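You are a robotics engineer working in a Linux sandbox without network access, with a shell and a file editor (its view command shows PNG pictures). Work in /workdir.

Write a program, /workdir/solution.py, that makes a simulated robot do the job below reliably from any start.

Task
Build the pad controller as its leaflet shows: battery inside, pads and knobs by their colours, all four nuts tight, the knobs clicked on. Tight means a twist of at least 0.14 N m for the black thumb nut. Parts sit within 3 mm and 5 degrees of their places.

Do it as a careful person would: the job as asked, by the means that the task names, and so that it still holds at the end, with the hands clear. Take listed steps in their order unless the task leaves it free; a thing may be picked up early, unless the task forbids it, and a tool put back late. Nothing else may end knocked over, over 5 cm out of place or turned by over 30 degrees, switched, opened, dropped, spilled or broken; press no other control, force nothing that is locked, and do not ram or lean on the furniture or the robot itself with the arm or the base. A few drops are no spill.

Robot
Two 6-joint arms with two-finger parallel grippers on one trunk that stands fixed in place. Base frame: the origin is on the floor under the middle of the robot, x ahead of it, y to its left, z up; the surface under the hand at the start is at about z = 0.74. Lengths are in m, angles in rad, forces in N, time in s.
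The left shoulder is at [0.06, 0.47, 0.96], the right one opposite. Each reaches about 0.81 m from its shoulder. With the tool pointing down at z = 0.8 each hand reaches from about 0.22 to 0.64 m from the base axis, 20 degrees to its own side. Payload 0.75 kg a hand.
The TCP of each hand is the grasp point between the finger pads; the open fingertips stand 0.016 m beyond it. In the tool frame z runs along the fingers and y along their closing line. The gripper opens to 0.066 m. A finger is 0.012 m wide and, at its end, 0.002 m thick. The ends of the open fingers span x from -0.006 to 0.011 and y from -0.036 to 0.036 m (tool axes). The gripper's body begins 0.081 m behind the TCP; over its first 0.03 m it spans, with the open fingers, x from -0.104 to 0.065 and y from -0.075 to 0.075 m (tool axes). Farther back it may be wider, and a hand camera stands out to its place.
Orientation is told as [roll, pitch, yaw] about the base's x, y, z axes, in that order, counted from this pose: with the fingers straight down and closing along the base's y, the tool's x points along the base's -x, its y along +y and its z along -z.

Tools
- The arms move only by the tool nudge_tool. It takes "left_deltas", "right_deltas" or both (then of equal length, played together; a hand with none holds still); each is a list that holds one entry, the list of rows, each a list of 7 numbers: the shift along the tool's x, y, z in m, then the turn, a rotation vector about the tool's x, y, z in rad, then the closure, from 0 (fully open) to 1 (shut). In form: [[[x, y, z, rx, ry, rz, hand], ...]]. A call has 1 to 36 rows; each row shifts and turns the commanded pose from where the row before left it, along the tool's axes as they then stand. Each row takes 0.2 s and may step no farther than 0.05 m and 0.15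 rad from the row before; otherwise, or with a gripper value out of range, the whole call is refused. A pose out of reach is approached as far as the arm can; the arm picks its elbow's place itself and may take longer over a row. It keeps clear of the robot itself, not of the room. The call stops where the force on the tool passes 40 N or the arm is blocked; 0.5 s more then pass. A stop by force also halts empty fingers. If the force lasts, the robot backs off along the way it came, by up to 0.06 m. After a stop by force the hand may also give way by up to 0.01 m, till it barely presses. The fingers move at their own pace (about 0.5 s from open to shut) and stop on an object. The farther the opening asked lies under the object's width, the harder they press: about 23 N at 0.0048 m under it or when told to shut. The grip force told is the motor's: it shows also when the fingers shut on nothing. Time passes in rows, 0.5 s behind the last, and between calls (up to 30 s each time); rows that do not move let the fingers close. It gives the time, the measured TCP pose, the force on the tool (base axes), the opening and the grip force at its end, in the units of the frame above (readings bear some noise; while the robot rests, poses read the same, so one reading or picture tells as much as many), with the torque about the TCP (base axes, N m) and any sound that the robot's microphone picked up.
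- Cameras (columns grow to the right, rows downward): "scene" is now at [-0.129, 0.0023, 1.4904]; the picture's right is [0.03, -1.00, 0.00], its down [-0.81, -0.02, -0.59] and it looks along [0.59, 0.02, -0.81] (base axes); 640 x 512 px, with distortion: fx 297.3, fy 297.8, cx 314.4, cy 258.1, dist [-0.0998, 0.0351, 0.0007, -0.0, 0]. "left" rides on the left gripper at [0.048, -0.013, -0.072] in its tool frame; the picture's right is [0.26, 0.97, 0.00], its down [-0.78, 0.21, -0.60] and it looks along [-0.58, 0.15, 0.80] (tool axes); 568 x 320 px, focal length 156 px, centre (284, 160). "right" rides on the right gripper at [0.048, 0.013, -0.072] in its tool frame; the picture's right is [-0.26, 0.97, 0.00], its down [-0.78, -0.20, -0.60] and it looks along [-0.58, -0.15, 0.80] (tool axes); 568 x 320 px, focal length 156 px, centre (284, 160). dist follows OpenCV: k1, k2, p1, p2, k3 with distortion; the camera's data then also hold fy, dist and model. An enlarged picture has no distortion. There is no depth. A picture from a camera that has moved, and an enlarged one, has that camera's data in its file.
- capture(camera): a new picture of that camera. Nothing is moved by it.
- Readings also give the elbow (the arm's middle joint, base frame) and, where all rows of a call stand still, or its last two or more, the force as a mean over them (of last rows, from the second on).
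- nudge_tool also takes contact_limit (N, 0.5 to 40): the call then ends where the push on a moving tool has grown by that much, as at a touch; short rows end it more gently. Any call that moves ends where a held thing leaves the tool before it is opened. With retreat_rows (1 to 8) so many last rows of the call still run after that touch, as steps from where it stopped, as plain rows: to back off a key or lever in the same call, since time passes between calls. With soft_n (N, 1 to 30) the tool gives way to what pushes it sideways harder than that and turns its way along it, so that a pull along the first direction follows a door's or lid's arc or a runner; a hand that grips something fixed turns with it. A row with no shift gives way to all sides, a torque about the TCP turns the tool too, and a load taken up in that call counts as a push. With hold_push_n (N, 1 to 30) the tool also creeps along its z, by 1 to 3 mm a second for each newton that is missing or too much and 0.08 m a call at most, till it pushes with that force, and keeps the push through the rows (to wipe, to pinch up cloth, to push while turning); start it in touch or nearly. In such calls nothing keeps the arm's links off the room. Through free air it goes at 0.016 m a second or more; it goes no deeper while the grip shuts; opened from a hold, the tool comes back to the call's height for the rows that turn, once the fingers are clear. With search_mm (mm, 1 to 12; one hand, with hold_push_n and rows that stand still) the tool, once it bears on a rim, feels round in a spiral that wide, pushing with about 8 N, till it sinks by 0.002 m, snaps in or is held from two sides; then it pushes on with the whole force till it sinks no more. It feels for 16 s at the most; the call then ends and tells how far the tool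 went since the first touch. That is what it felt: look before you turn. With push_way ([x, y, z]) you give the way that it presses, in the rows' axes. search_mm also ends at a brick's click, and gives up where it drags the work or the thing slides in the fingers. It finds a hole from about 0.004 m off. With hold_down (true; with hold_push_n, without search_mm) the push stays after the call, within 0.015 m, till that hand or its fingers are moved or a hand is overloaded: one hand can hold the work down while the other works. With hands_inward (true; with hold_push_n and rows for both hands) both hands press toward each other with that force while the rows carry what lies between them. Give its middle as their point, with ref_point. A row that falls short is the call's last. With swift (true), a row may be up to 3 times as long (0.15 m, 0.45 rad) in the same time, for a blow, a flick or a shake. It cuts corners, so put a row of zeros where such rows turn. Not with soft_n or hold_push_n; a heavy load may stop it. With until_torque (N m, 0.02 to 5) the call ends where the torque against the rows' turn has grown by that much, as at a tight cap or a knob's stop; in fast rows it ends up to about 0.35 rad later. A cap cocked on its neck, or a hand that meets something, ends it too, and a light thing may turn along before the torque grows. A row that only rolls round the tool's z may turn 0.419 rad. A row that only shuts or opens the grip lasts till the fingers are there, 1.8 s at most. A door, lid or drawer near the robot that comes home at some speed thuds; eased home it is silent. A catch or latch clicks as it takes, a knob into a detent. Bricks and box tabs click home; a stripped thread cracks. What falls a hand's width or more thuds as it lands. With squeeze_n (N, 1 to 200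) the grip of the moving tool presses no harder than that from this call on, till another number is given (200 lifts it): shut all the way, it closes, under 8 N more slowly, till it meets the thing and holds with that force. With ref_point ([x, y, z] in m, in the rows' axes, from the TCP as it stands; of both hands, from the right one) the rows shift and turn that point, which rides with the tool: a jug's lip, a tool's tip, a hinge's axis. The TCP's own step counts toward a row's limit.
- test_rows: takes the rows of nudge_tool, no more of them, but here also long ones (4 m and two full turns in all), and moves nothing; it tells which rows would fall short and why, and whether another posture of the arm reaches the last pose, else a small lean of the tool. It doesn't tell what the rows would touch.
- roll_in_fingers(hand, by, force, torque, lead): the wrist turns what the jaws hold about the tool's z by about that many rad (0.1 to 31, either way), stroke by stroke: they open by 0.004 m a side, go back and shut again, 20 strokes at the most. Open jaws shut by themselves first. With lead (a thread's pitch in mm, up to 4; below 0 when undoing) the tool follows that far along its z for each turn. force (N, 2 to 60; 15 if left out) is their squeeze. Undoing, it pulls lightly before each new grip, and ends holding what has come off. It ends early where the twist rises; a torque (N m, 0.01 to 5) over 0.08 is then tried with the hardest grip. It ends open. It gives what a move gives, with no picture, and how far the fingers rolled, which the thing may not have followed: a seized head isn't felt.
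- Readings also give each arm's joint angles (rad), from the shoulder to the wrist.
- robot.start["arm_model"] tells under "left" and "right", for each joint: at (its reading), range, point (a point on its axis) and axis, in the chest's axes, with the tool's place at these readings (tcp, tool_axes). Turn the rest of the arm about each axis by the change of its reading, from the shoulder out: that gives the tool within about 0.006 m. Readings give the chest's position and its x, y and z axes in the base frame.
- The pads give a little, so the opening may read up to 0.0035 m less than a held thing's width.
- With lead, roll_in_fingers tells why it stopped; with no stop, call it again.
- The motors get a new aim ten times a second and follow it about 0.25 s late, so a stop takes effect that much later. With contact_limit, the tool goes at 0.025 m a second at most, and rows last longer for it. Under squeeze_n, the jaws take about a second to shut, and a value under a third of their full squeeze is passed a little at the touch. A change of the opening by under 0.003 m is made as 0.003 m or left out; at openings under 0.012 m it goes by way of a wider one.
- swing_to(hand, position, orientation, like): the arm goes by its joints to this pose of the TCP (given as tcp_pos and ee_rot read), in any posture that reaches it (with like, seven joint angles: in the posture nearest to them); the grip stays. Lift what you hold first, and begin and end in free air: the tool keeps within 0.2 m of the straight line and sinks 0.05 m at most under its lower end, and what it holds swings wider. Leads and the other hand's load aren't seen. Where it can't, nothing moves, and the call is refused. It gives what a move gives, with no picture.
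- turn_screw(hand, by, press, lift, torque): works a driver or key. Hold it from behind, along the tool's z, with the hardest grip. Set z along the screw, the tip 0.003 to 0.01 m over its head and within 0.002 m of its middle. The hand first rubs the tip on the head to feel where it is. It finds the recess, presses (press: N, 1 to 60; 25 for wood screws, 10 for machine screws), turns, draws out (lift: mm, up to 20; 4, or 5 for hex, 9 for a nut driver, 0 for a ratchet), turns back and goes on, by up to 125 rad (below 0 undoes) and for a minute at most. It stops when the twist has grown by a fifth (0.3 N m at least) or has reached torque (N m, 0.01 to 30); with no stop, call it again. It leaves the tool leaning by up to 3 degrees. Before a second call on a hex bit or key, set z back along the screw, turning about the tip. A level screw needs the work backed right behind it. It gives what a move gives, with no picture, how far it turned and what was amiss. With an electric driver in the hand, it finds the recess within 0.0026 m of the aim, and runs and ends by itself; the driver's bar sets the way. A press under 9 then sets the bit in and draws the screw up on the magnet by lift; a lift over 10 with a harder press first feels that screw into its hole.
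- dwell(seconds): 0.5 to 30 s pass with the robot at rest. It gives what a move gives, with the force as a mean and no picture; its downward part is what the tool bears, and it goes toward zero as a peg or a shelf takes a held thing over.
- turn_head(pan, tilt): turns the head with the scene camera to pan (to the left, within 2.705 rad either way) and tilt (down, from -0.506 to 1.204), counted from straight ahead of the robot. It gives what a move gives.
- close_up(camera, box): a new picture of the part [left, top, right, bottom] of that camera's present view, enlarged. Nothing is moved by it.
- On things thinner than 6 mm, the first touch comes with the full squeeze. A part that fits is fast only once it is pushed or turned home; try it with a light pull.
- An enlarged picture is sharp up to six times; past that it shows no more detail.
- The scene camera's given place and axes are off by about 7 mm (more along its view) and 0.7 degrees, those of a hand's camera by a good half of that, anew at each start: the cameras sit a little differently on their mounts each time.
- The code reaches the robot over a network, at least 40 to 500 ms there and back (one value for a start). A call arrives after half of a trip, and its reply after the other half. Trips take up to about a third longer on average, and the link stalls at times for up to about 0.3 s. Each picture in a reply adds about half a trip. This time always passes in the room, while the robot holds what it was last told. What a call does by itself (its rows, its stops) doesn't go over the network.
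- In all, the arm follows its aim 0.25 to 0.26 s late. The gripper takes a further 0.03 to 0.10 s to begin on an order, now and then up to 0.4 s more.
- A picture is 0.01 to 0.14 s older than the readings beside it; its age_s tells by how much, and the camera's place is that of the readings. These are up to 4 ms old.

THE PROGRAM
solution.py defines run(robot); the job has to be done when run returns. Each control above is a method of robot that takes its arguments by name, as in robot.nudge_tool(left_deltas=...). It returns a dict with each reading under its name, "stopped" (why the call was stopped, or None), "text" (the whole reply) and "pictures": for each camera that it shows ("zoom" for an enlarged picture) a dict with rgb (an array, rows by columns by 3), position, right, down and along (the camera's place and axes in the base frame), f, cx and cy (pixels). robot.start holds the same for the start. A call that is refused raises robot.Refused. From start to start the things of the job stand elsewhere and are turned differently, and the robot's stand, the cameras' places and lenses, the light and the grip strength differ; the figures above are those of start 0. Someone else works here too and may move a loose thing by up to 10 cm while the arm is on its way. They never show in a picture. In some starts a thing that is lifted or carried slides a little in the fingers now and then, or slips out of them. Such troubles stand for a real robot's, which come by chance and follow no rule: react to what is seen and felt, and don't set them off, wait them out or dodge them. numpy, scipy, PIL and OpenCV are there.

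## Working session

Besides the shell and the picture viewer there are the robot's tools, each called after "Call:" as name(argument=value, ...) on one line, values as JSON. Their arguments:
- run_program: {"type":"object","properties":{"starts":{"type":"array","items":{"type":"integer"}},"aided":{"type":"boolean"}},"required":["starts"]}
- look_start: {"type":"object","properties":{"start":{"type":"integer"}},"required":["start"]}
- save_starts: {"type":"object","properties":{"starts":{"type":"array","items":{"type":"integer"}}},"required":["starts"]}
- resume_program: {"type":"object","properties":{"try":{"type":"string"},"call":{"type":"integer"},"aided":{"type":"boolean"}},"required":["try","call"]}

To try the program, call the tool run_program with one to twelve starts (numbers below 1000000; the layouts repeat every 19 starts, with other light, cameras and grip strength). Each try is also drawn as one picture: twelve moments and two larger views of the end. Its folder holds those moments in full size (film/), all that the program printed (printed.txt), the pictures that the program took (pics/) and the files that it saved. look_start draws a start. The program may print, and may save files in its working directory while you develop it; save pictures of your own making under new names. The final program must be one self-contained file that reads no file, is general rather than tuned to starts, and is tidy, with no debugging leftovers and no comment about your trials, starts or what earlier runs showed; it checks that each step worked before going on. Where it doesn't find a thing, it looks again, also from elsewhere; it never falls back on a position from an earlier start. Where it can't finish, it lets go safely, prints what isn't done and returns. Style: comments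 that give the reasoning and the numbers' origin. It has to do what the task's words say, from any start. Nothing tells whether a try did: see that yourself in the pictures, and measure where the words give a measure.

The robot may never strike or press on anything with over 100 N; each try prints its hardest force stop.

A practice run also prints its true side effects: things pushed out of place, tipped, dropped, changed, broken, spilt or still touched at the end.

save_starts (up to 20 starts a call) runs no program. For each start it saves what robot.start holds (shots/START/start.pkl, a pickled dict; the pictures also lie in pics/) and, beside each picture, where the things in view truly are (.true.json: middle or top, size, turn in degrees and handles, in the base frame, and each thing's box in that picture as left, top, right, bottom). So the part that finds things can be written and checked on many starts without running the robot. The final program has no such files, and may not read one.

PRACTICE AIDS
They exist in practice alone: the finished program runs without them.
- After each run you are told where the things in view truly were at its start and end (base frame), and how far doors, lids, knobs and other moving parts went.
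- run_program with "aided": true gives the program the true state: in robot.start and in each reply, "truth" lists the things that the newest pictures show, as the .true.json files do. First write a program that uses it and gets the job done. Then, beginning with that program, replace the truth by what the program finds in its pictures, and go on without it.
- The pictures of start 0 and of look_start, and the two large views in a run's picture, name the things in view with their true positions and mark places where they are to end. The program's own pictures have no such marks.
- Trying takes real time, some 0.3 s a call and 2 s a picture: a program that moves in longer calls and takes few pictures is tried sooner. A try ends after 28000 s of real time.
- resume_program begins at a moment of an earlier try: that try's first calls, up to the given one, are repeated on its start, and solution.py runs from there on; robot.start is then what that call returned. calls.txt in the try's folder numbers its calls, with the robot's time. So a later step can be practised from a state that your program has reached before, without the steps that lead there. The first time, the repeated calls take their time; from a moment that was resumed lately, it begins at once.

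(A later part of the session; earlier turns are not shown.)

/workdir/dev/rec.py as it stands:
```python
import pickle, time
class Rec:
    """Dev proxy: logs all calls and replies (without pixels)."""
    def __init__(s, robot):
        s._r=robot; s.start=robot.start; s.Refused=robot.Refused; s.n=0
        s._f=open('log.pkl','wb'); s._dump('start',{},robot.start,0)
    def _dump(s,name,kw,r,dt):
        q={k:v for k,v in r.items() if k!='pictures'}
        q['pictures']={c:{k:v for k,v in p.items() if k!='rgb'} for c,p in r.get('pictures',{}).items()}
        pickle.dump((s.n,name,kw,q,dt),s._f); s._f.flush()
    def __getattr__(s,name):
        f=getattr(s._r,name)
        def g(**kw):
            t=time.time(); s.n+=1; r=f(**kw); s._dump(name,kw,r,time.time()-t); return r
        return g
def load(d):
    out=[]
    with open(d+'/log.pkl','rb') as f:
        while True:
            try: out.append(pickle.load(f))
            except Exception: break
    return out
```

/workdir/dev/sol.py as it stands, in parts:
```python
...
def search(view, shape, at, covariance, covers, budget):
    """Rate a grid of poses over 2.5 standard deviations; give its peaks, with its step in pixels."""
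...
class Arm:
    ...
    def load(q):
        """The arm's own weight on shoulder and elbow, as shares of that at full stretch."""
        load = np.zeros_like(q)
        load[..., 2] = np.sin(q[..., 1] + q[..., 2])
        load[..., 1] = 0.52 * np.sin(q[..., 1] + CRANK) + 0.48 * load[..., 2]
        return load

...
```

```bash
cd /workdir && cat dev/src/50_finding.py
```

```text
# ---------------------------------------------------------------------------------------------
# Finding parts anywhere on the bench. Pictures are flattened into a plan seen from above; colour
# proposes places there, and the edge fit has the last word.
# ---------------------------------------------------------------------------------------------

CELL = 1.5 * MM
PLAN_CORNER, PLAN_SIZE = np.array([0.15, -0.63]), np.array([498, 840])  # all that the arms can reach
PLAN_POINTS = np.moveaxis(np.indices(PLAN_SIZE, np.float32), 0, -1) * np.float32(CELL) + np.float32(PLAN_CORNER)


def cells(points):
    index = np.rint((np.asarray(points)[..., :2] - PLAN_CORNER) / CELL).astype(int)
    index = np.clip(index, 0, PLAN_SIZE - 1)
    return index[..., 0], index[..., 1]


def paint(plan, points, value):
    """Fill the points' convex hull."""
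    corners = np.rint(16 * (points[:, :2] - PLAN_CORNER) / CELL)[:, ::-1].astype(np.int32)
    cv2.fillConvexPoly(plan, cv2.convexHull(corners), float(value), shift=4)
    return plan


def relief(parts, floor):
    heights = np.zeros(PLAN_SIZE, np.float32) + np.float32(floor)
    solids = [apply(part.at, corners) for part in parts for corners in part.shape.solids]
    for corners in sorted(solids, key=lambda corners: corners[:, 2].max()):
        paint(heights, corners, corners[:, 2].max())
    return heights


def within_reach(points):
    """Beyond the arms' reach stand the leaflets, whose pictures of parts would pass for parts."""
    return np.min([norm(points[..., :2] - at[:2]) for at in SHOULDERS.values()], 0) < 0.76


def disc(radius):
    reach = int(radius / CELL)
    return np.uint8(np.hypot(*np.mgrid[-reach:reach + 1, -reach:reach + 1]) <= radius / CELL)


def ramp(value, zero, one):
    return np.clip((value - zero) / (one - zero), 0, 1)


def hue_match(tones, colour, width):
    """0 to 1: how far tones have a colour's hue, to within `width` degrees; glare may pale it."""
    tint = tone(COLOURS[colour])[1:]
    strength = norm(tones[..., 1:]) + 1e-6
    cosine = tones[..., 1:] @ unit(tint) / strength
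    return np.float32(ramp(cosine, np.cos(1.5 * width * DEG), np.cos(0.7 * width * DEG))
                      * ramp(strength / norm(tint), 0.2, 0.45))


class Part:
    def __init__(self, kind, at, support=1.0):
        self.kind, self.shape, self.at, self.support = kind, kind.shape, at, support
        self.origin = at  # where it last lay outside the case
        self.lost = False

    @property
    def middle(self):
        return apply(self.at, self.kind.middle)

    @property
    def corners(self):
        return apply(self.at, self.kind.corners)


class Plan:
    """Views from one camera pose, flattened onto the bench."""

    def __init__(self, views):
        self.views, self.eye = views, views[0].at[:3, 3]
        rgb = np.zeros((*PLAN_SIZE, 3), np.float32)
        self.seen = np.zeros(PLAN_SIZE, bool)
        for view in views:
            pixels = view.project(np.insert(PLAN_POINTS, 2, TABLE, -1))
            inside, flat = view.contains(pixels, 1), view.sample(pixels)
            both = inside & self.seen
            gain = rgb[both].mean() / flat[both].mean() if both.sum() > 100 else 1
            rgb[inside] = gain * flat[inside]
            self.seen |= inside
        rgb[~self.seen] = np.median(rgb[self.seen][::50], 0)
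        self.tones = tone(cv2.GaussianBlur(rgb, (0, 0), 0.7))
        # The bench is the commonest grey in the middle; its tint is the camera's colour cast.
        middle = (np.abs(PLAN_POINTS - [0.5, 0]) < [0.16, 0.4]).all(-1)
        self.tones -= np.median(self.tones[middle & (norm(self.tones[..., 1:]) < 0.3)][::20], 0)
        self.tones[..., 1:] += tone(COLOURS['grey'])[1:]
        self.neutral = ramp(norm(self.tones[..., 1:]), 0.35, 0.22)

    def lifted(self, point, z):
        """A point at the level z that lies on the same ray as the given one."""
        return self.eye + (point - self.eye) * (z - self.eye[2]) / (point[..., 2:] - self.eye[2])

    def view_of(self, point):
        return min(self.views, key=lambda view: np.abs(view.project(point) / view.size - 0.5).max())

    def blot(self, parts, margin=0.0):
        """The cells that these parts hide."""
        blot = np.zeros(PLAN_SIZE, np.uint8)
        for part in parts:
            for corners in part.kind.shape.solids if part.kind is BOARD else [part.kind.corners]:
                paint(blot, self.lifted(apply(part.at, corners), TABLE), 1)
        return cv2.dilate(blot, disc(margin)) > 0

    def large_guesses(self, kind, z):
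        """Likely poses of a large part whose underside is near z, by matching a rough top view."""
        def coarse(plan):
            return cv2.resize(np.float32(plan), None, fx=1 / 3, fy=1 / 3, interpolation=cv2.INTER_AREA)

        light, marks_z, bonus = self.tones[..., 0], z, 0
        if kind is CASE:
            # Seen at a slant its outline is nearly square; its four bright studs tell its turn.
            specks = cv2.morphologyEx(light, cv2.MORPH_TOPHAT, disc(7 * MM)) * self.neutral
            match = coarse(cv2.dilate(ramp(specks, 0.2, 0.9), disc(3 * MM)))
            bonus = cv2.blur(coarse(ramp(light, -0.1, -0.5) * self.neutral), (27, 27))
            marks_z += (WALL_TOP + STUD_TOP) / 2 * MM
        elif kind is BOARD:
            # Glare can leave only a hint of its green, but the gold frames of its switches still show.
            frames = ramp(cv2.morphologyEx(self.tones[..., 2], cv2.MORPH_TOPHAT, disc(6 * MM)), 0.1, 0.25)
            match = coarse(ramp(self.tones[..., 1], -0.05, -0.13) - cv2.dilate(frames, disc(1.5 * MM)))
        else:
            match = coarse(ramp(light, 0.25, 0.55) * self.neutral)
        scale = 3 * CELL * (self.eye[2] - marks_z) / (self.eye[2] - TABLE)
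        grid = np.moveaxis(np.mgrid[-36:37, -36:37], 0, -1) * scale
        yaws, scores = np.linspace(0, np.pi if kind is CASE else 2 * np.pi, 60, endpoint=False), []
        for yaw in yaws:
            local = grid @ rot_z(yaw)[:2, :2] / MM
            if kind is CASE:
                inside, outside = (norm(local[:, :, None] - STUDS) < 6).any(-1), np.zeros(1)
            else:
                beyond = (np.abs(local) - kind.size[:2] / 2 / MM).max(-1)
                windows = (np.abs(local[:, :, None] - SWITCHES).max(-1) < 14).any(-1)
                inside, outside = (beyond < 0) & ~windows, (np.abs(beyond - 8) < 6) | windows
            template = np.float32(inside / inside.sum() - outside / max(outside.sum(), 1))
            scores.append(cv2.filter2D(match, -1, template, borderType=cv2.BORDER_CONSTANT))
        best, turn = np.max(scores, 0) + bonus, np.argmax(scores, 0)
        for _ in range(3):
            i, j = np.unravel_index(best.argmax(), best.shape)
            best[max(i - 4, 0):i + 5, max(j - 4, 0):j + 5] = 0
            x, y, _ = self.lifted(np.append(PLAN_POINTS[3 * i + 1, 3 * j + 1], TABLE), marks_z)
            for more in (0,) if kind is CASE else (0, np.pi):
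                yield upright(x, y, z, yaws[turn[i, j]] + more)

    def gold_end_first(self, case_at):
        """The empty case is nearly the same both ways round; the gold in its bay tells which it is."""
        def gold(at):
            line = np.linspace([-17, 0, FLOOR_TOP], [-17, 0, FLOOR_TOP + 17], 12) * MM
            return hue_match(self.tones[cells(self.lifted(apply(at, line), TABLE))], 'gold', 25).sum()
        return max((case_at, case_at @ upright(0, 0, 0, np.pi)), key=gold)

    def spots(self, colour, ignored):
        """Bench points round which a patch of this colour, as big as a small part, stands out."""
        if colour == 'black':
            around = cv2.medianBlur(np.uint8(np.clip(128 + 60 * self.tones[..., 0], 0, 255)), 41)
            match = ramp(self.tones[..., 0] - (around - np.float32(128)) / 60, -0.1, -0.6) * self.neutral
        else:
            match = hue_match(self.tones, colour, 12)
        match = np.float32(match * ~ignored)
        score = cv2.GaussianBlur(match, (0, 0), 4) - 0.8 * cv2.blur(match, (45, 45))
        peaks = np.argwhere((score == cv2.dilate(score, np.ones((11, 11)))) & (score > 0.25))
        for i, j in peaks[np.argsort(-score[tuple(peaks.T)])][:24]:
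            window = np.s_[max(i - 24, 0):i + 25, max(j - 24, 0):j + 25]
            labels = cv2.connectedComponents(np.uint8(cv2.blur(match[window], (3, 3)) > 0.4))[1]
            own = (labels == labels[min(i, 24), min(j, 24)]) & (labels > 0)
            spot = PLAN_POINTS[i, j]
            # On a long or evenly coloured patch the peak wanders; its centre of area doesn't.
            if colour != 'black' and 0 < own.sum() * CELL ** 2 < (46 * MM) ** 2:
                spot = PLAN_POINTS[window][own].mean(0)
            yield np.append(spot, TABLE)

    def try_small(self, kind, spot, covers):
        view = self.view_of(spot)
        x, y, _ = self.lifted(spot, TABLE + kind.middle[2])
        yaws = {12: [0], 4: [0, 45], 1: range(0, 360, 60)}[kind.turns]
        turn = 0 if kind.round else 12
        guesses = [upright(x, y, TABLE, yaw * DEG) @ pose(at=(-5.5 * MM * (kind is BATTERY), 0, 0)) for yaw in yaws]
        if kind.colour == 'black':  # under glare only its near side looks black
            guesses.append(pose(at=8 * MM * unit((spot - self.eye) * [1, 1, 0])) @ guesses[0])
        best = max((fit(view, kind.shape, guess, spread([2.5, 2.5, 0.2], [0.2, 0.2, turn]), covers, 500, 1)
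                    for guess in guesses), key=lambda found: found.support)
        return Part(kind, best.at, best.support)

    def small_parts(self, kinds, large_parts):
        ignored = self.blot(large_parts, 2 * MM) | ~self.seen | ~within_reach(PLAN_POINTS)
        covers = [(part.kind.shape, part.at, MM) for part in large_parts]
        spots = {colour: list(self.spots(colour, ignored)) for colour in {kind.colour for kind in kinds}}
        tried = [self.try_small(kind, spot, covers) for kind in set(kinds) for spot in spots[kind.colour]]
        found = []
        for part in sorted(tried, key=lambda part: -part.support):
            if part.support > 0.72 and all(norm(part.middle - other.middle) > 13 * MM for other in found):
                found.append(part)
        return found

    def bare(self, parts):
        """The cells of the kit's own bench that are seen to be empty."""
        soft = cv2.GaussianBlur(self.tones, (0, 0), 0.8)
        edges = norm(cv2.morphologyEx(soft, cv2.MORPH_GRADIENT, np.ones((3, 3)))) > 0.17
        grey = (norm(self.tones[..., 1:] - tone(COLOURS['grey'])[1:]) < 0.15) & (self.tones[..., 0] > -0.6)
        # Opening the area stops it from leaking through a gap in an edge.
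        even = cv2.morphologyEx(np.uint8(grey & self.seen & ~edges & ~self.blot(parts)), cv2.MORPH_OPEN, disc(4 * MM))
        labels = cv2.connectedComponents(even, connectivity=4)[1]
        beside = labels[self.blot(parts, 20 * MM)]
        return labels == np.bincount(beside[beside > 0], minlength=2)[1:].argmax() + 1
```

```bash
cd /workdir && awk '$1>=820' runs/028_start52/trace.txt | grep -E "STEP|TROUBLE|> pick|> mount|> set_down|hunt|is_seated [lr]" | cut -c1-150 | head -40; awk '$1>=604 && $1<=652' runs/028_start52/trace.txt | grep -E "fit#.* sight " | awk '{printf "%s:%s ", $1,$5}'
```

```text
 820   1580 > pick green pad/26(337.9 256.4 0.8 y59.3 t0.1) move left c15.1 lean36 at[-2.4  0.  11.8] gy0 ->(367.7 180.0 7.1 y180.0 t72.0)
 828   1592 > set_down left (367.7 180.0 7.1 y180.0 t72.0)
 846   1618 > pick green pad(382.2 180.5 0.0 y90.4 t0.0) move left c7.8 lean0 at[0. 0. 5.] gy0 ->(349.2 7.5 30.7 y179.7 t0.1)
 856   1638 > mount left slot green pad [18.  2.] (18.0 2.0 -710.4 y0.0 t0.0)
 882   1679   TROUBLE sight the case is not where it was
 896   1692     > hunt case
 978   1789     TROUBLE look_round the case is not to be seen
 988   1789     > hunt case
1070   1898     TROUBLE look_round the case is not to be seen
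1080   1898     > hunt case
1162   2008     TROUBLE look_round the case is not to be seen
1172   2008     > hunt case
1254   2116     TROUBLE look_round the case is not to be seen
1264   2116     > hunt case
1346   2225     TROUBLE look_round the case is not to be seen
1356   2225     > hunt case
1438   2334     TROUBLE look_round the case is not to be seen
1448   2334     > hunt case
1530   2445     TROUBLE look_round the case is not to be seen
1540   2445     > hunt case
1622   2558     TROUBLE look_round the case is not to be seen
1632   2558     > hunt case
1714   2671     TROUBLE look_round the case is not to be seen
1724   2671     > hunt case
1806   2786     TROUBLE look_round the case is not to be seen
1816   2786     > hunt case
1898   2897     TROUBLE look_round the case is not to be seen
606:s0.68 608:s0.50 621:s0.57 624:s0.40 626:s0.54 628:s0.62 630:s0.63 633:s0.51 635:s0.48 637:s0.32 639:s0.93 641:s0.44 643:s0.39 646:s0.66 649:s0.46 651:s0.74 
```

```bash
cd /workdir && for s in 39 43; do echo == $s; grep -E "TROUBLE" runs/028_start$s/trace.txt | grep -v purpose | cut -c1-130; done
```

```text
== 39
1582   1816   TROUBLE click the orange knob didn't click
== 43
 322    451   TROUBLE sight the red pad is not where it was
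1023   1352   TROUBLE mount the purple knob doesn't go in
1193   1560   TROUBLE click the black knob didn't click
1254   1642   TROUBLE mount the orange knob doesn't go in
1327   1723   TROUBLE click the orange knob didn't click
```

```bash
cd /workdir && awk '$1>=1160 && $1<=1262' runs/028_start43/trace.txt | grep -vE "inspect|fingers_to|find_large|survey|fit#|identify" | cut -c1-175 | head -70
```

```text
1160   1528   sight right case(335.7 -72.8 1.5 y91.1 t0.2) = None (334.4 -74.1 0.3 y91.0 t0.2) true-est [ 9.5  9.  -0.9] y91.0 t0  
1161   1528   is_seated right black knob(290.1 -45.2 40.4 y151.0 t0.3) (289.0 -45.8 42.1 y151.0 t0.2) = True (290.5 -45.0 41.9 y151.0 t0.3)   
1161   1528 > click slot black knob [29. 45.]
1162   1528   sight right case(334.4 -74.1 0.3 y91.0 t0.2) = None (334.4 -74.3 0.1 y91.0 t0.3) true-est [ 9.6  9.2 -0.7] y91.0 t0  
1163   1528   gauge right slot black knob [29. 45.] black knob(289.0 -45.8 40.9 y91.0 t0.2) = 0.68  [2 calls] 
1166   1532   settle (286.4 -42.9 78.3 y151.0 t0.0) 1.20 = 0.30  [2 calls] 
1169   1535   lower right (286.4 -42.9 65.3 y151.0 t0.0) = 8.39 F[-1.2 -1.9 10.3] tool(285.9 -43.2 73.7 y151.3 t0.3) [3 calls] 
1170   1536   push 10 = None F[ 1.1  1.1 14.2] tool(285.9 -43.4 73.6 y151.3 t0.6)  
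1171   1538   push 16 = None F[ 1.5  3.1 16.5] tool(285.8 -43.8 73.6 y151.4 t1.0)  
1172   1539   push 21 = None F[ 2.7  4.3 15.1] tool(285.6 -45.3 73.2 y151.4 t1.3)  
1173   1540   push 25 = None F[ 3.5  7.9 10. ] tool(285.4 -45.4 73.3 y151.5 t1.8)  
1174   1542   push 29 = None F[ 4.5  8.  10.8] tool(284.6 -46.1 73.4 y151.6 t2.3)  
1175   1543   push 33 = None F[ 5.1  8.1 12. ] tool(284.5 -46.3 73.5 y151.6 t2.7)  
1176   1544   push 37 = None F[ 3.9  8.6 15.7] tool(284.5 -46.6 73.5 y151.6 t3.5)  
1181   1550   settle (286.4 -43.0 77.3 y151.9 t0.0) 1.20 = 0.56  [2 calls] 
1182   1551   settle (286.4 -43.0 64.3 y151.9 t0.0) 1.20 = 0.55   
1184   1552   sight right case(334.4 -74.3 0.1 y91.0 t0.3) = None (334.7 -74.3 0.1 y91.1 t0.1) true-est [ 9.3  9.3 -0.7] y91.0 t0  
1185   1552   gauge right slot black knob [29. 45.] black knob(289.9 -44.9 40.3 y91.0 t1.0) = 1.19  [2 calls] 
1187   1554   sight right case(334.7 -74.3 0.1 y91.1 t0.1) = None (334.4 -74.5 -0.8 y91.1 t0.3) true-est [9.6 9.4 0.2] y91.0 t0  
1188   1554   gauge right slot black knob [29. 45.] black knob(290.2 -45.0 40.6 y91.1 t1.0) = 5.42  [2 calls] 
1193   1560   holds_fast right slot black knob [29. 45.] black knob(289.9 -44.9 40.3 y91.0 t1.0) = False  [14 calls] 
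1193   1560   TROUBLE click the black knob didn't click
1193   1560 > let_go 
1193   1560   > look_round 
1199   1567 STEP 18 slot black knob [29. 45.]
1199   1567 > click slot black knob [29. 45.]
1201   1574   sight right case(335.2 -71.6 1.7 y91.1 t0.1) = None (334.0 -74.4 0.6 y91.1 t0.2) true-est [10.1  9.3 -1.2] y91.0 t0  
1202   1574   gauge right slot black knob [29. 45.] black knob(289.7 -43.6 42.3 y91.1 t0.1) = 2.42  [2 calls] 
1208   1580   settle (291.1 -41.9 80.3 y63.5 t0.0) 1.20 = 0.97  [5 calls] 
1213   1585   lower right (291.1 -41.9 67.3 y63.5 t0.0) = 5.78 F[-3.1 -5.2 12.8] tool(290.7 -41.3 73.1 y63.5 t0.3) [5 calls] 
1214   1586   push 10 = None F[-2.7 -5.8  9.4] tool(290.7 -41.3 73.0 y63.5 t0.5)  
1215   1587   push 16 = None F[-1.4 -3.7 14.3] tool(290.7 -41.2 73.0 y63.5 t0.7)  
1216   1588   push 21 = None F[-1.4 -3.4 17.7] tool(290.8 -41.1 73.0 y63.5 t0.9)  
1217   1590   push 25 = None F[-3.  -4.5 19.8] tool(290.9 -41.1 73.0 y63.5 t1.0)  
1218   1591   !! nudge_tool None {'heard': 'snap'}
1218   1591   push 29 = None F[ 0.2 -1.4 24.1] tool(290.6 -41.1 72.2 y63.4 t1.3)  
1221   1595 STEP 19 slot orange knob [58. 45.]
1221   1595 next_move orange knob(359.6 -297.4 -0.0 y-0.0 t0.0) (287.8 -17.2 39.8 y91.1 t0.2) True = move right c0.2 lean0 at[0.  0.  3.5] gy0 ->(287.8 -17.2 39.8 y121.1 t0.2)
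1221   1595 > pick orange knob(359.6 -297.4 -0.0 y-0.0 t0.0) move right c0.2 lean0 at[0.  0.  3.5] gy0 ->(287.8 -17.2 39.8 y121.1 t0.2)
1223   1598   sight right orange knob(359.6 -297.4 -0.0 y90.0 t0.0) = None (359.9 -299.2 0.9 y90.0 t0.0)   
1224   1600   settle (359.9 -295.2 36.4 y90.0 t0.0) 1.80 = 1.48   
1226   1602   settle (359.9 -295.2 24.4 y90.0 t0.0) 1.20 = 0.50  [2 calls] 
1230   1605   sight_load right = None held tip-in-part [0.9 0.1 3.8] up-in-tool [-0.  -0.2] gap 13.7   
1230   1605 > mount right slot orange knob [58. 45.] (58.0 45.0 -700.6 y30.0 t0.0)
1232   1610   sight right case(334.0 -74.4 0.6 y91.1 t0.2) = None (334.3 -74.5 0.1 y91.1 t0.1) true-est [ 9.7  9.4 -0.7] y91.0 t0  
1233   1610   sight_load right = None held tip-in-part [0.9 0.1 3.7] up-in-tool [-0.1 -0.3] gap 13.7   
1236   1613   settle (285.4 -13.1 71.9 y121.0 t0.3) 0.90 arr(4, 3) = 0.62  [3 calls] 
1236   1613   > seat right (285.4 -13.1 61.4 y121.0 t0.3) 3.50
1239   1616     lower right (285.4 -13.1 61.4 y121.0 t0.3) = 6.96 F[-1.8 -4.3  8.4] tool(285.6 -13.9 68.3 y120.9 t0.2) [3 calls] 
1254   1642   TROUBLE mount the orange knob doesn't go in
1254   1642 > let_go 
1255   1643   > set_down right (359.9 -299.2 0.9 y90.0 t0.0)
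1256   1646     DROP orange knob 10/16 (355.2 -283.3 68.1 y92.2 t0.3)
1257   1648     TROUBLE set_down dropped on purpose
1257   1648 > let_go 
1259   1650   > look_round 
```

```bash
cd /workdir && cat > dev/pushes.py <<'E'
import sys,glob,re,numpy as np
rows=[]
for f in sorted(sum((glob.glob(f'runs/{r}_start*/trace.txt') for r in sys.argv[1:]),[])):
    cur=None
    for l in open(f):
        if '> click' in l: cur=dict(f=f.split('/')[1],call=l.split()[0],p=[],snap=False); rows.append(cur)
        if cur is None: continue
        m=re.search(r'push (\d+).*F\[(.*?)\] tool\((\S+) (\S+) (\S+) y(\S+) t(\S+)\)',l)
        if m: cur['p'].append([float(m[1]),*map(float,m[2].split()),*map(float,m.groups()[2:])])
        if "'snap'" in l: cur['snap']=True
        if 'STEP' in l: cur=None
print(len(rows),'clicks; no snap:',[(r['f'],r['call']) for r in rows if not r['snap']])
for n in (10,16,21,25,29,33,37,41,45):
    a=np.array([[p[3],np.hypot(p[1],p[2]),np.hypot(p[4]-r['p'][0][4],p[5]-r['p'][0][5]),p[8]] for r in rows for p in r['p'] if p[0]==n])
    if len(a): print(n,len(a),'Fz',np.percentile(a[:,0],[0,10,50,90,100]).round(),'Flat',np.percentile(a[:,1],[50,100]).round(),'drift',np.percentile(a[:,2],[50,90,100]).round(1),'tilt',np.percentile(a[:,3],[50,90,100]).round(1))
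E
python dev/pushes.py 027 028; awk '$1>=1545 && $1<=1582' runs/028_start39/trace.txt | grep -E "push|lower|gauge" | cut -c1-140
```

```text
95 clicks; no snap: [('027_start11', '1327'), ('027_start13', '1347'), ('027_start18', '1133'), ('028_start39', '1545'), ('028_start43', '1161'), ('028_start43', '1294')]
10 94 Fz [ 1.  8. 11. 14. 15.] Flat [ 3. 11.] drift [0. 0. 0.] tilt [0.3 0.6 1.1]
16 88 Fz [11. 13. 15. 17. 19.] Flat [2. 7.] drift [0.3 0.7 1.5] tilt [0.4 0.8 1.2]
21 73 Fz [ 7. 15. 18. 20. 23.] Flat [ 3. 10.] drift [0.4 1.3 2.2] tilt [0.6 1.  1.6]
25 48 Fz [ 7. 17. 19. 22. 26.] Flat [ 3. 10.] drift [0.5 1.8 2.8] tilt [0.7 1.2 1.8]
29 26 Fz [ 9. 15. 20. 23. 26.] Flat [ 4. 14.] drift [0.9 1.9 4.1] tilt [0.8 1.5 2.3]
33 12 Fz [ 9. 13. 24. 27. 28.] Flat [ 4. 14.] drift [1.4 3.1 5.9] tilt [1.  2.2 2.7]
37 6 Fz [12. 12. 21. 28. 29.] Flat [ 8. 14.] drift [2.3 4.9 6.2] tilt [1.6 2.9 3.5]
41 2 Fz [15. 17. 22. 27. 29.] Flat [12. 13.] drift [2.7 3.7 3.9] tilt [2.  2.8 3. ]
45 1 Fz [32. 32. 32. 32. 32.] Flat [7. 7.] drift [1.5 1.5 1.5] tilt [0.7 0.7 0.7]
1549   1786     fit#426 gauge s0.92 L91 d[-0.9 -0.1 -0.1  0.4 -0.1  0. ]
1549   1786   gauge left slot orange knob [58. 45.] orange knob(348.3 21.4 40.4 y98.7 t0.2) = 0.69  [2 calls] 
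1557   1793   lower left (347.3 18.6 67.4 y-58.4 t0.0) = 7.55 F[ 1.4 -1.7 13.2] tool(348.0 18.5 74.9 y-58.2 t0.2) [4 calls] 
1558   1794   push 10 = None F[ 0.  -0.1 10.8] tool(347.6 19.0 74.9 y-57.6 t0.3)  
1559   1795   push 16 = None F[ 2.5 -4.8 16.4] tool(347.4 19.0 74.8 y-57.3 t0.4)  
1560   1796   push 21 = None F[ 3.9 -5.8 18. ] tool(347.3 19.4 74.5 y-57.3 t1.0)  
1561   1798   push 25 = None F[ 5.7 -8.5  9.3] tool(346.5 20.5 75.1 y-57.3 t1.1)  
1562   1799   push 29 = None F[ 5.2 -8.9 11. ] tool(346.4 20.6 75.1 y-57.2 t1.4)  
1563   1800   push 33 = None F[ 5.  -6.8 19. ] tool(346.2 20.8 74.8 y-57.2 t1.9)  
1564   1801   push 37 = None F[  7.3 -11.4  12. ] tool(345.6 21.6 75.0 y-57.2 t2.3)  
1565   1802   push 41 = None F[  7.6 -10.6  15.2] tool(345.2 22.1 74.9 y-57.2 t3.0)  
1574   1810     fit#428 gauge s0.97 L50 d[-0.3  0.3 -1.2  1.  -0.2 -0. ]
1574   1810   gauge left slot orange knob [58. 45.] orange knob(345.3 22.0 42.4 y98.6 t0.1) = 0.59  [2 calls] 
1577   1810     fit#430 gauge s0.96 L50 d[ 0.2  0.8  3.2  0.9 -0.6 -0. ]
1577   1810   gauge left slot orange knob [58. 45.] orange knob(345.4 23.0 41.4 y98.6 t0.3) = 2.85  [2 calls] 
```

```bash
cd /workdir && cat dev/pecks.py | head -30; python dev/pecks.py 028 | tail -12 | cut -c1-400
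```

```text
"""pecks.py RUN: per start, calls used in each seat (by kind) and where the part went in relative to the aim (tool axes, mm)"""
import re,glob,sys,numpy as np
for d in sorted(glob.glob(f'/workdir/runs/{sys.argv[1]}_start*'),key=lambda d:int(d.split('start')[1])):
    out=[];lows=None
    for l in open(d+'/trace.txt'):
        m=re.search(r'> mount (\w+) slot (?:\w+ )?(\w+) \[',l)
        if m: arm,kind=m[1][0],m[2]
        if '> seat' in l: lows=[]; continue
        if lows is not None:
            m=re.search(r'lower \w+ \((\S+) (\S+) \S+ y(\S+) .*= (\S+) F.*tool\((\S+) (\S+)',l)
            if m: lows.append([float(x) for x in m.groups()]+[int(l.split()[0])])
            else:
                if len(lows)>1 or 'TROUBLE' in l:
                    a=np.radians(lows[0][2]); v=np.array(lows[-1][4:6])-lows[0][:2]
                    out.append(f"{kind[:4]}{arm}{lows[-1][6]-lows[0][6]}"+('X' if 'TROUBLE' in l else f'({-v@[np.cos(a),np.sin(a)]:.1f},{v@[-np.sin(a),np.cos(a)]:.1f})'))
                else: out.append('.')
                lows=None
    print(d.split('start')[1],' '.join(out))
38 . boarl11(-0.4,-0.3) . padl4(0.1,0.1) . . . . . . . . . . . knobr3(0.1,-0.1) knobr3(-0.5,-0.6) knobr5(-1.0,0.6) knobr8(-1.0,0.7)
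39 battr5(-0.8,0.4) . . . . padl2(0.7,0.2) . . . . . . . . . . . . knobr7(0.1,1.7) knobr5(0.9,0.8)
40 . . . . . . . . padl3(0.3,-0.0) . . . . nutl3(-0.0,0.5)
41 
42 . . . .
43 battl6(-1.6,-0.5) . . . . . padr3(-0.7,-0.8) . . . . . . . . . knobl0X . knobr3(0.2,0.4) knobr0X .
44 . . . . . . . . . . . . . . . knobr4(-0.0,0.7) knobr4(-0.3,-0.2) . . .
45 . . . padr2(0.2,0.6) . . . . padl2(0.1,-0.2) . . nutr3(-0.8,-0.7) . . . . . knobr5(0.3,1.3) knobr4(0.8,0.8) .
46 battr7(1.1,1.1) battl7(2.4,0.5) . . . . . . . padl5(0.9,-0.2) . . platr5(-1.1,0.3) . . . . . . knobr6(-0.3,0.8) knobr7(-0.1,0.4) .
47 . . padl4(0.3,0.5) . . . padl5(-1.0,-0.6) . . . . nutr4(0.8,0.0) nutl6(0.4,0.3) . knobr6(-0.3,-0.2) knobr4(0.0,0.0) knobr3(-0.3,0.7) knobr9(-0.1,-0.3) knobl4(-0.3,-0.3)
50 battl5(-0.1,-0.3) boarl10(0.2,-0.1) . . . . . . padl4(-1.2,-0.9) . . . nutr3(-0.9,0.3) . . . . . . knobr6(-0.6,-1.4)
52 battl2(1.3,-1.0) . . padl4(0.2,-1.1) . . . . . . . padl7(0.8,-0.4)
```

```bash
cd /workdir && cat dev/src/30_parts.py
```

```text
# ---------------------------------------------------------------------------------------------
# The kit. Sizes (mm) were measured on enlarged pictures. Each part's origin is the middle of its
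# underside; seen from the case's orange stripe, x runs to the right and y to the back.
# ---------------------------------------------------------------------------------------------

STUDS = [(-86, -58), (86, 58), (86, -58), (-86, 58)]  # crosswise, the order to tighten them in
SWITCHES = [(x, y) for y in (2, -42) for x in (-54, -18, 18, 54)]
SHAFTS = [(x, 45) for x in (-58, -29, 0, 29, 58)]
# The leaflet's view from above, in the order of the two lists before.
PAD_COLOURS = ['red', 'yellow', 'green', 'blue', 'blue', 'red', 'yellow', 'green']
KNOB_COLOURS = ['orange', 'black', 'purple', 'black', 'orange']
FEET, FLOOR_TOP, BAY_TOP, POST_TOP, WALL_TOP, STUD_TOP = 3.4, 7.1, 16.1, 28.0, 36.9, 51.2
BOARD_THICKNESS, PLATE_THICKNESS = 1.6, 2.0
BOARD_TOP, PLATE_TOP = POST_TOP + BOARD_THICKNESS, WALL_TOP + PLATE_THICKNESS
PAD_TOP, SHAFT_TOP = BOARD_TOP + 15, BOARD_TOP + 19.6
STAND_TOP = TABLE + 18 * MM  # the plate is laid out on a stand


def pin_shape(length, colour, spacing):
    """A stud or a pot's shaft, with the origin at its bevelled top."""
    shape = Shape(spacing).prism(circle(5.6), -length, -1.5, colour, show='side top', crease=0)
    return shape.prism(circle(5.6), -1.5, 0, colour, circle(3.6), show='top', crease=0)


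def case_shape():
    shape = Shape(2.5)
    shape.prism(rectangle(200, 144), FEET, WALL_TOP, 'black', rounding=0.5, crease=0.8, solid=False)
    shape.brink(rectangle(194.4, 138.4), WALL_TOP, UP, 'black', hole=True, beyond='black', crease=1)
    for side in (-1, 1):
        shape.prism(rectangle(200, 2.8, 0, side * 70.6), FEET, WALL_TOP)
        shape.prism(rectangle(2.8, 144, side * 98.6, 0), FEET, WALL_TOP)
    shape.prism(rectangle(196, 140), FEET, FLOOR_TOP)
    stripe = rectangle(120, 5.9, 0, 19.85)
    shape.printed(np.insert(stripe, 1, -72.1, 1), np.array([0, -1.0, 0]), 'orange', 'black')
    shape.spacing = 1.2
    shape.printed(level(rectangle(11.8, 24.2, -17.1), FLOOR_TOP), UP, 'gold', 'black')
    for side in (-1, 1):
        for outline in (rectangle(3, 34.4, side * 26.75), rectangle(13.25, 3, side * 18.6, 15.7),
                        rectangle(13.25, 3, side * 18.6, -15.7)):
            shape.prism(outline, FLOOR_TOP, BAY_TOP, 'grey', show='top', beyond='black', crease=1)
    for x, y in STUDS:
        shape.prism(circle(13.8, x, y), FEET, POST_TOP, 'black', show='top', beyond='black')
        shape.add(pin_shape(STUD_TOP - WALL_TOP, 'white', 1.2), pose(at=np.array([x, y, STUD_TOP]) * MM))
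    return shape


def board_shape():
    top = BOARD_THICKNESS
    shape = Shape(2.5).prism(rectangle(190, 134), 0, top, 'resist', crease=0.2)
    for x, y in STUDS:
        shape.hole(circle(7, x, y), 0, top, 'resist')
    for x, y in SWITCHES:
        body = rectangle(17.4, 17.4, x, y)
        shape.printed(level(rectangle(29.8, 29.8, x, y), top), UP, 'white', 'resist')
        shape.prism(body, top, top + 2.5, 'white', beyond='gold', crease=0)
        shape.prism(body, top + 2.5, top + 5.8, 'white', rectangle(13.2, 13.2, x, y), show='top',
                    beyond='gold', crease=0.3)
    for x, y in SHAFTS:
        shape.prism(rectangle(12.3, 12.3, x, y), top, top + 6, 'steel', show='top', beyond='resist')
        shape.add(pin_shape(13.6, 'steel', 2.5), pose(at=np.array([x, y, SHAFT_TOP - POST_TOP]) * MM))
    return shape


def plate_shape():
    top = PLATE_THICKNESS
    shape = Shape(2.5).prism(rectangle(200, 144), 0, top, 'white', solid=False)
    for outline in ([circle(7.1, *at) for at in STUDS] + [circle(8.05, *at) for at in SHAFTS]
                    + [rectangle(29, 29, *at) for at in SWITCHES]):
        shape.hole(outline, 0, top, 'white')
    for depth, y in ((55.5, 44.25), (15, -20), (15.5, -64.25)):
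        shape.prism(rectangle(200, depth, 0, y), 0, top)
    for width, x in ((31.5, -84.25), (7, -36), (7, 0), (7, 36), (31.5, 84.25)):
        shape.prism(rectangle(width, 73, x, -20), 0, top)
    return shape


def battery_shape():
    shape = Shape(1.2).prism(rectangle(44.7, 26.1, 1.65), 0, 17, 'navy', rounding=1.5, crease=0.1)
    shape.edges[shape.edges[:, 0] < -12 * MM, 12:15] = tone(COLOURS['gold'])
    shape.edge(np.array([-12, -11.5, 16]), np.array([-12, 11.5, 16]), UP, np.array([1, 0, 0]), 'gold', PRINTED, 'navy')
    return shape


def pad_shape(colour):
    shape = Shape(1).prism(rectangle(25.8, 25.8), 0, 15, colour, rounding=1.5, crease=0.2)
    return shape.printed(level(rectangle(19, 19)[::-1], 0), -UP, 'black', 'grey')


def nut_shape():
    shape = Shape(1).prism(circle(20.7), 4, 15, 'black', rounding=0.5, crease=0.8)
    shape.prism(circle(12.6), 0, 4, 'black', show='side foot')
    for z, face, turn in ((15, UP, 1), (0, -UP, -1)):
        shape.printed(level(circle(6.6)[::turn], z), face, 'black', 'grey')
    return shape


def knob_shape(colour):
    crease = 0.8 if colour == 'black' else 0.2
    shape = Shape(1).prism(circle(15), 0, 9.5, colour, rounding=0.6, crease=0.1)
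    for bore in (6.1, 6.4):  # twice, for it alone tells which way up a knob is
        shape.printed(level(circle(bore)[::-1], 0), -UP, 'black', 'grey')
    return shape.prism(circle(14.7), 8.5, 17, colour, rounding=1, show='top side', crease=crease)


class Kind:
    """`turns` is how many turns about its own z leave a part as it was (12 stands for round)."""

    def __init__(self, name, colour, shape, size, turns=1):
        self.name, self.colour, self.shape, self.turns = name, colour, shape, turns
        self.size = np.array(size) * MM
        self.middle = self.size * UP / 2
        self.corners = np.vstack([level(rectangle(*self.size[:2]), z) for z in (0, self.size[2])])
        self.variants = np.array([upright(0, 0, 0, 2 * np.pi * k / turns) for k in range(turns)])
        self.large = size[0] > 100
        self.round = turns == 12
        self.proper = self  # the same part the right way up

    def __str__(self):
        return f'{self.colour} {self.name}' if self.name in ('pad', 'knob') else self.name


class Toppled(Kind):
    """A small part that has fallen over by some degrees about its y, as a kind of its own."""

    def __init__(self, proper, degrees):
        def lying(angle):
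            turn = rot_y(angle * DEG) @ rot_z(90 * DEG * (proper is BATTERY))
            points = np.vstack(proper.shape.solids) @ turn.T
            return pose(turn, -points.min(0) - np.ptp(points, axis=0) * [0.5, 0.5, 0]), np.ptp(points, axis=0)

        rest, size = lying(degrees)
        super().__init__(proper.name, proper.colour, Shape(proper.shape.spacing).add(proper.shape, rest), size / MM,
                         proper.turns if degrees == 180 else 1)
        self.proper = proper
        # Leaning first one way and then the other, a hand tips it so far that it falls on its next face.
        self.tipped = lying(max(degrees - 72, 0))[0] @ inverse(rest)


CASE = Kind('case', 'black', case_shape(), (200, 144, STUD_TOP))
BOARD = Kind('board', 'green', board_shape(), (190, 134, 21))
PLATE = Kind('plate', 'white', plate_shape(), (200, 144, PLATE_THICKNESS))
BATTERY = Kind('battery', 'navy', battery_shape(), (48, 26, 17))
NUT = Kind('nut', 'black', nut_shape(), (21, 21, 15), 12)
PADS = {colour: Kind('pad', colour, pad_shape(colour), (26, 26, 15), 4) for colour in set(PAD_COLOURS)}
KNOBS = {colour: Kind('knob', colour, knob_shape(colour), (15, 15, 17), 12) for colour in set(KNOB_COLOURS)}
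TOPPLED = [Toppled(NUT, 45), Toppled(BATTERY, 90),
           *(Toppled(kind, degrees) for kind in (NUT, *PADS.values(), *KNOBS.values()) for degrees in (90, 180))]
```

```bash
cd /workdir && cat > /tmp/p.py <<'E'
import sys; sys.path.insert(0,'/workdir/dev')
from tools import *
L=load('runs/028_start43')
for side,a,b in (('left',1003,1024),('right',1235,1255)):
    p0=np.array(L[a][3][side+'_tcp_pos'])
    print(side,' '.join('(%.1f,%.1f,%.1f|%d)'%(*(np.array(x[3][side+'_tcp_pos'])-p0)*1e3,x[3][side+'_contact_force'][2]) for x in L[a:b]))
E
python /tmp/p.py; awk '($1>=995 && $1<=1008)||($1>=1030 && $1<=1075)||($1>=1275 && $1<=1296)' runs/028_start43/trace.txt | grep -E "sight.* case\(|settle.*arr|lower|gauge [lr]|is_seated [lr]|sight_load [lr]" | cut -c1-170
```

```text
left (0.0,0.0,0.0|0) (0.5,0.5,-4.9|7) (0.6,0.0,-5.0|9) (0.8,0.0,-5.2|10) (0.9,0.0,-5.3|11) (1.3,-2.3,-4.4|9) (1.8,-2.3,-4.5|10) (0.2,-1.1,-4.5|11) (0.5,-1.6,-4.7|7) (-0.2,-0.9,-4.6|9) (-1.7,-2.3,-4.8|8) (0.7,-0.6,-5.5|9) (1.9,-3.5,-5.1|11) (-0.5,-1.7,-4.8|11) (-2.6,-3.0,-5.1|9) (-2.2,-1.7,-5.0|8) (0.1,-4.0,-5.1|7) (-1.0,-1.0,-5.0|9) (-1.9,0.3,-5.1|7) (2.1,-1.5,-5.1|10) (-0.8,-3.4,23.7|-2)
right (0.0,0.0,0.0|-1) (0.8,0.4,-1.5|2) (0.6,-0.7,-4.6|3) (0.6,-0.6,-4.6|8) (0.9,-0.6,-4.7|9) (2.1,-0.2,-4.8|10) (-0.5,1.3,-4.5|5) (-0.1,-0.4,-4.8|11) (0.5,0.5,-4.9|8) (0.0,0.7,-5.1|12) (3.2,0.4,-4.9|11) (3.5,-1.7,-5.0|11) (1.5,1.9,-6.1|10) (0.9,0.2,-5.0|11) (3.7,3.3,-5.1|10) (1.5,-0.5,-5.2|10) (2.2,3.4,-5.2|9) (-1.3,3.0,-5.0|8) (3.5,1.4,-5.1|7) (4.1,2.3,24.3|-3)
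 997   1315   sight_load left = None held tip-in-part [ 0.4 -0.1  2.6] up-in-tool [-0.   0.2] gap 13.7   
 999   1319   sight left case(335.0 -74.3 0.0 y91.1 t0.3) = None (341.8 -72.9 1.2 y91.1 t0.2) true-est [ 2.2  8.  -1.8] y91.0 t0  
1000   1319   sight_load left = None held tip-in-part [ 0.3 -0.1  2.6] up-in-tool [-0.1  0.2] gap 13.7   
1004   1323   settle (293.0 -71.6 71.9 y151.0 t0.1) 0.90 arr(4, 3) = 0.83  [4 calls] 
1008   1327     lower left (293.0 -71.6 61.4 y151.0 t0.1) = 5.91 F[-0.8  1.9 11.6] tool(294.1 -72.3 67.3 y151.2 t0.2) [4 calls] 
1031   1362     lower left (376.5 98.5 19.0 y179.9 t0.4) = -1.19 F[-1.4  2.9  2.9] tool(375.8 97.9 17.8 y179.6 t0.2) [3 calls] 
1053   1394   sight_load left = None held tip-in-part [ 0.9 -0.1  2.3] up-in-tool [-0.2 -0.1] gap 13.7   
1075   1432   sight_load right = None held tip-in-part [-2.3 -0.1  9.7] up-in-tool [-35.7   0.4] gap 13.7   
1275   1670   sight_load right = None held tip-in-part [0.2 0.1 3.2] up-in-tool [-0.1  0.2] gap 13.7   
1277   1673   sight right case(335.4 -71.5 1.5 y91.1 t0.1) = None (334.1 -74.5 0.0 y91.1 t0.1) true-est [ 9.9  9.4 -0.6] y91.0 t0  
1278   1673   sight_load right = None held tip-in-part [0.2 0.2 3.1] up-in-tool [-0.1  0.2] gap 13.7   
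1282   1678   settle (285.6 -13.8 71.2 y121.4 t0.2) 0.90 arr(4, 3) = 0.67  [4 calls] 
1288   1683     lower right (285.6 -13.8 60.7 y121.4 t0.2) = -0.76 F[1.7 1.5 1.8] tool(285.5 -14.0 60.0 y121.3 t0.2) [6 calls] 
1293   1688   sight right case(334.1 -74.5 0.0 y91.1 t0.1) = None (334.1 -74.5 0.0 y91.1 t0.2) true-est [ 9.9  9.4 -0.6] y91.0 t0  
1294   1688   is_seated right orange knob(287.8 -17.5 40.8 y121.0 t0.0) (288.0 -17.3 41.7 y121.1 t0.2) = True (287.9 -18.2 41.5 y121.1 t0.1)   
1295   1688   sight right case(334.1 -74.5 0.0 y91.1 t0.2) = None (334.0 -74.7 -0.2 y91.1 t0.2) true-est [10.   9.6 -0.4] y91.0 t0  
1296   1688   gauge right slot orange knob [58. 45.] orange knob(288.0 -17.3 40.5 y91.1 t0.2) = 0.56  [2 calls] 
```

```bash
cd /workdir && cp -r dev/src dev/src_bak8 && cat dev/ed.py && cat dev/traced.py dev/tail.py | cut -c1-220 | head -120
```

```text
def sub(p,*pairs):
    p='/workdir/dev/src/'+p.removesuffix('.py')+'.py' if '/' not in p else p; s=open(p).read()
    for a,b in pairs:
        assert s.count(a)==1,(p,a,s.count(a)); s=s.replace(a,b)
    open(p,'w').write(s)
def cut(p,a,b,new):
    p='/workdir/dev/src/'+p.removesuffix('.py')+'.py' if '/' not in p else p; s=open(p).read(); i=s.index(a); j=s.index(b,i) if b else len(s); open(p,'w').write(s[:i]+new+s[j:])
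TRACE_IN=['seat','tighten','click','run_down']; TRACE_OUT=['check_unmoved','gauge','nip','holds_fast']


# ======================= development only: tracing and resuming =======================
import pickle, time, os, sys, traceback, io
cv2.setNumThreads(1)
np.set_printoptions(precision=1, suppress=True, linewidth=220)
class _Dev: n=0; pic=0; depth=0; truth=None; t=0
_D=_Dev()
def _log(*a):
    print(f'{_D.n:4d} {_D.t:6.0f}','  '*_D.depth+' '.join(str(x) for x in a),file=_D.txt,flush=True)
def _p(T): return f'({T[0,3]*1e3:.1f} {T[1,3]*1e3:.1f} {T[2,3]*1e3-740:.1f} y{yaw_of(T if T[2,2]>0 else T[:3,:3]@DOWNWARD)/DEG:.1f} t{min(tilt_of(T),np.pi-tilt_of(T))/DEG:.1f})'
def _s(x):
    if isinstance(x,np.ndarray): return _p(x) if x.shape==(4,4) else f'arr{x.shape}'
    if isinstance(x,Part): return f'{_kn(x.kind)}{_p(x.at)}'
    if isinstance(x,Arm): return x.side
    if isinstance(x,Slot): return f'slot {x.kind} {x.at[:2,3]*1e3}'
    if isinstance(x,Fit): return f'fit{_p(x.at)} s{x.support:.2f}'
    if isinstance(x,Move): return f'move {x.arm.side} c{x.cost:.1f} lean{x.grip.lean/DEG:.0f} at{apply(x.grip.tool,TIP)*1e3} gy{yaw_of(x.grip.tool[:3,:3]@DOWNWARD)/DEG:.0f} ->{_p(x.goal)}'
    if isinstance(x,(float,np.floating)): return f'{x*1e3:.2f}'
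    if isinstance(x,tuple): return ' '.join(map(_s,x))
    if isinstance(x,(Kind,bool,np.bool_,str,int)) or x is None: return str(x)
    return '.'
class _Rec:
    def __init__(s,robot): s._r=robot; s.start=robot.start; s.Refused=robot.Refused; s._f=open('log.pkl','wb')
    def __getattr__(s,name):
        f=getattr(s._r,name)
        def g(**kw):
            t=time.time(); _D.n+=1
            r=f(**kw); _D.t=r.get('time',_D.t)
            q={k:v for k,v in r.items() if k!='pictures'}
            q['pictures']={c:{k:v for k,v in p.items() if k!='rgb'} for c,p in r.get('pictures',{}).items()}
            if q['pictures']: _D.pic+=1; _D.truth=r.get('truth'); _D.cam=kw.get('camera')
            pickle.dump((_D.n,name,kw,q,time.time()-t),s._f); s._f.flush()
            odd={k:v for k,v in q.items() if k not in _D.keys and k!='truth' and 'allow a turn' not in k and 'mean' not in k and not k.startswith('stop')}
            if r.get('stopped') or (odd and not q['pictures']): _log('!!',name,r.get('stopped'),odd)
            return r
        return g
def _trace(cls,name,extra=None,enter=False):
    if not hasattr(cls,name): return
    f=getattr(cls,name)
    def g(self,*a,**k):
        args=' '.join(_s(x) for x in a)
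        if enter: _log('>',name,args); _D.depth+=1
        n=_D.n; c=time.process_time()
        try: r=f(self,*a,**k)
        except Trouble as t:
            if not hasattr(t,'told'): t.told=1; _log('TROUBLE',name,t)
            raise
        finally: _D.depth-=enter
        c=time.process_time()-c
        if not enter or extra: _log(name,'' if enter else args,'=',_s(r),extra(self,*a) if extra else '',f'[{_D.n-n} calls]' if _D.n-n>1 else '',f'[{c:.1f} cpu]' if c>1 else '')
        return r
    setattr(cls,name,g)
def _true(part):
    if not _D.truth: return ''
    c=[t for t in _D.truth if t['name'].endswith(part.kind.name) and norm(t['centre']-part.middle)<0.05]
    if not c: return ''
    t=min(c,key=lambda t:norm(t['centre']-part.middle)); return f"true-est {(t['centre']-part.middle)*1e3} y{t['yaw']} t{t['tilt']}"
def _held(s,a,*r):
    h=s.held; return f'held tip-in-part {apply(inverse(h),TIP)*1e3} up-in-tool {np.arcsin(h[:2,2])/DEG} gap {a.gap*1e3:.1f} {_true(s.load)}' if s.load else ''
_fit=fit
def fit(view,shape,guess,covariance,covers=(),*a,**k):
    r=_fit(view,shape,guess,covariance,covers,*a,**k)
    fr=sys._getframe(1); who=fr.f_code.co_qualname
    if 'try_small' not in who and 'identify' not in who:
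        o=Outline(view,shape,r.at,covers,700)
        pickle.dump((view.pic,who,r.support,o.pixels.astype('f4'),view.at,guess,covariance,r.at),_D.fits); _D.fits.flush()
        _log(f'  fit#{view.pic} {who.split(".")[-1]} s{r.support:.2f} L{r.length*1e3:.0f} d{twist_between(guess,r.at)/np.r_[[MM]*3,[DEG]*3]}')
    return r
_vi=View.__init__
def _vinit(s,*a): _vi(s,*a); s.pic=_D.pic
View.__init__=_vinit
for _n in 'calibrate pick set_down mount make_room hunt let_go look_round'.split()+TRACE_IN: _trace(Job,_n,enter=True)
for _n in TRACE_OUT: _trace(Job,_n)
_trace(Job,'sight',lambda s,a,p,*r:_p(p.at)+' '+_true(p)); _trace(Job,'sight_load',_held)
_lo=Job.lower; Job.lower=lambda s,*a:_lo(*a) if _lo.__code__.co_varnames[0]!='self' else _lo(s,*a)
_trace(Job,'lower',lambda s,a,*r:f'F{a.force} tool{_p(a.tool)}'); _trace(Job,'is_seated',lambda s,a,p,*r:_p(p.at)+' '+_true(p))
_trace(Arm,'push',lambda s,*a:f'F{s.force} tool{_p(s.tool)}'); _trace(Arm,'roll',lambda s,*a:f'Tz {s.torque[2]:.2f} gap {s.gap*1e3:.1f} tool{_p(s.tool)}'); _trace(Arm,'settle'); _trace(Arm,'fingers_to',lambda s,*a:f'gap 
_trace(Arm,'learn_fingers'); _trace(Arm,'learn_joints')
for _n in ('next_move','working_place','by_way_of'): _trace(Planner,_n)
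_trace(Bench,'survey',lambda s,*a:'; '.join(_s(p) for p in s.parts),enter=True)
def _kn(k): return str(k) if k.proper is k else f'{k}/{k.size[2]*1e3:.0f}'
_KINDS={_kn(k):k for k in [CASE,BOARD,PLATE,BATTERY,NUT,*PADS.values(),*KNOBS.values(),*TOPPLED]}
_trace(Bench,'identify')
class _P(pickle.Pickler):
    def persistent_id(s,o):
        if isinstance(o,_Rec): return 'robot'
        if isinstance(o,Kind): return 'k:'+_kn(o)
        if isinstance(o,Shape): return 's:'+next((n for n,k in _KINDS.items() if k.shape is o),'case')
        if isinstance(o,type) and globals().get(o.__name__) is o: return 'c:'+o.__name__
class _U(pickle.Unpickler):
    def persistent_load(s,i): return _D.robot if i=='robot' else _KINDS[i[2:]] if i[0]=='k' else _KINDS[i[2:]].shape if i[0]=='s' else globals()[i[2:]]
def _restore(path):
    job=Job.__new__(Job); job.__dict__.update(_U(open(path,'rb')).load())
    old=job.bench.slots; job.bench.slots=leaflet()
    for a,b in zip(old,job.bench.slots):
        b.__dict__.update({k:v for k,v in a.__dict__.items() if k in('filled','done')})
        if b.filled is not None: b.filled=b.at; b.done=b.done or not b.kind.round
    for arm in job.arms: arm.__dict__.setdefault('snaps',0); arm.__dict__.setdefault('command',arm.command_for(arm.aim))
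    for p in job.bench.parts: p.__dict__.setdefault('origin',p.at)
    s=job.bench.slots[0]; d=s.done; job.bench.fill(s,s.filled); s.done=d; return job
class _Stop(Exception): pass
_step=Job.step
def _saving_step(self):
    k=self.bench.slots.index(self.bench.to_do[0]) if self.bench.to_do else 20; _log('STEP',k,self.bench.to_do and _s(self.bench.to_do[0]))
    with open(f'state_{_D.n:04d}_slot{k}.pkl','wb') as f: _P(f).dump(self.__dict__)
    if k>=STOP_AT: raise _Stop()
    return _step(self)
Job.step=_saving_step
_run=run
def run(robot):
    _D.txt=open('trace.txt','w'); _D.fits=open('fits.pkl','wb'); _D.keys=set(robot.start); _D.robot=robot=_Rec(robot); t=time.time()
    try:
        if RESUME:
            _D.n=int(os.path.basename(RESUME).split('_')[1]); job=_restore(RESUME)
            (globals().get('experiment') or Job.build)(job)
        else: _run(robot)
    except _Stop: pass
    except Exception: _log(traceback.format_exc()); print(traceback.format_exc()[-700:])
```

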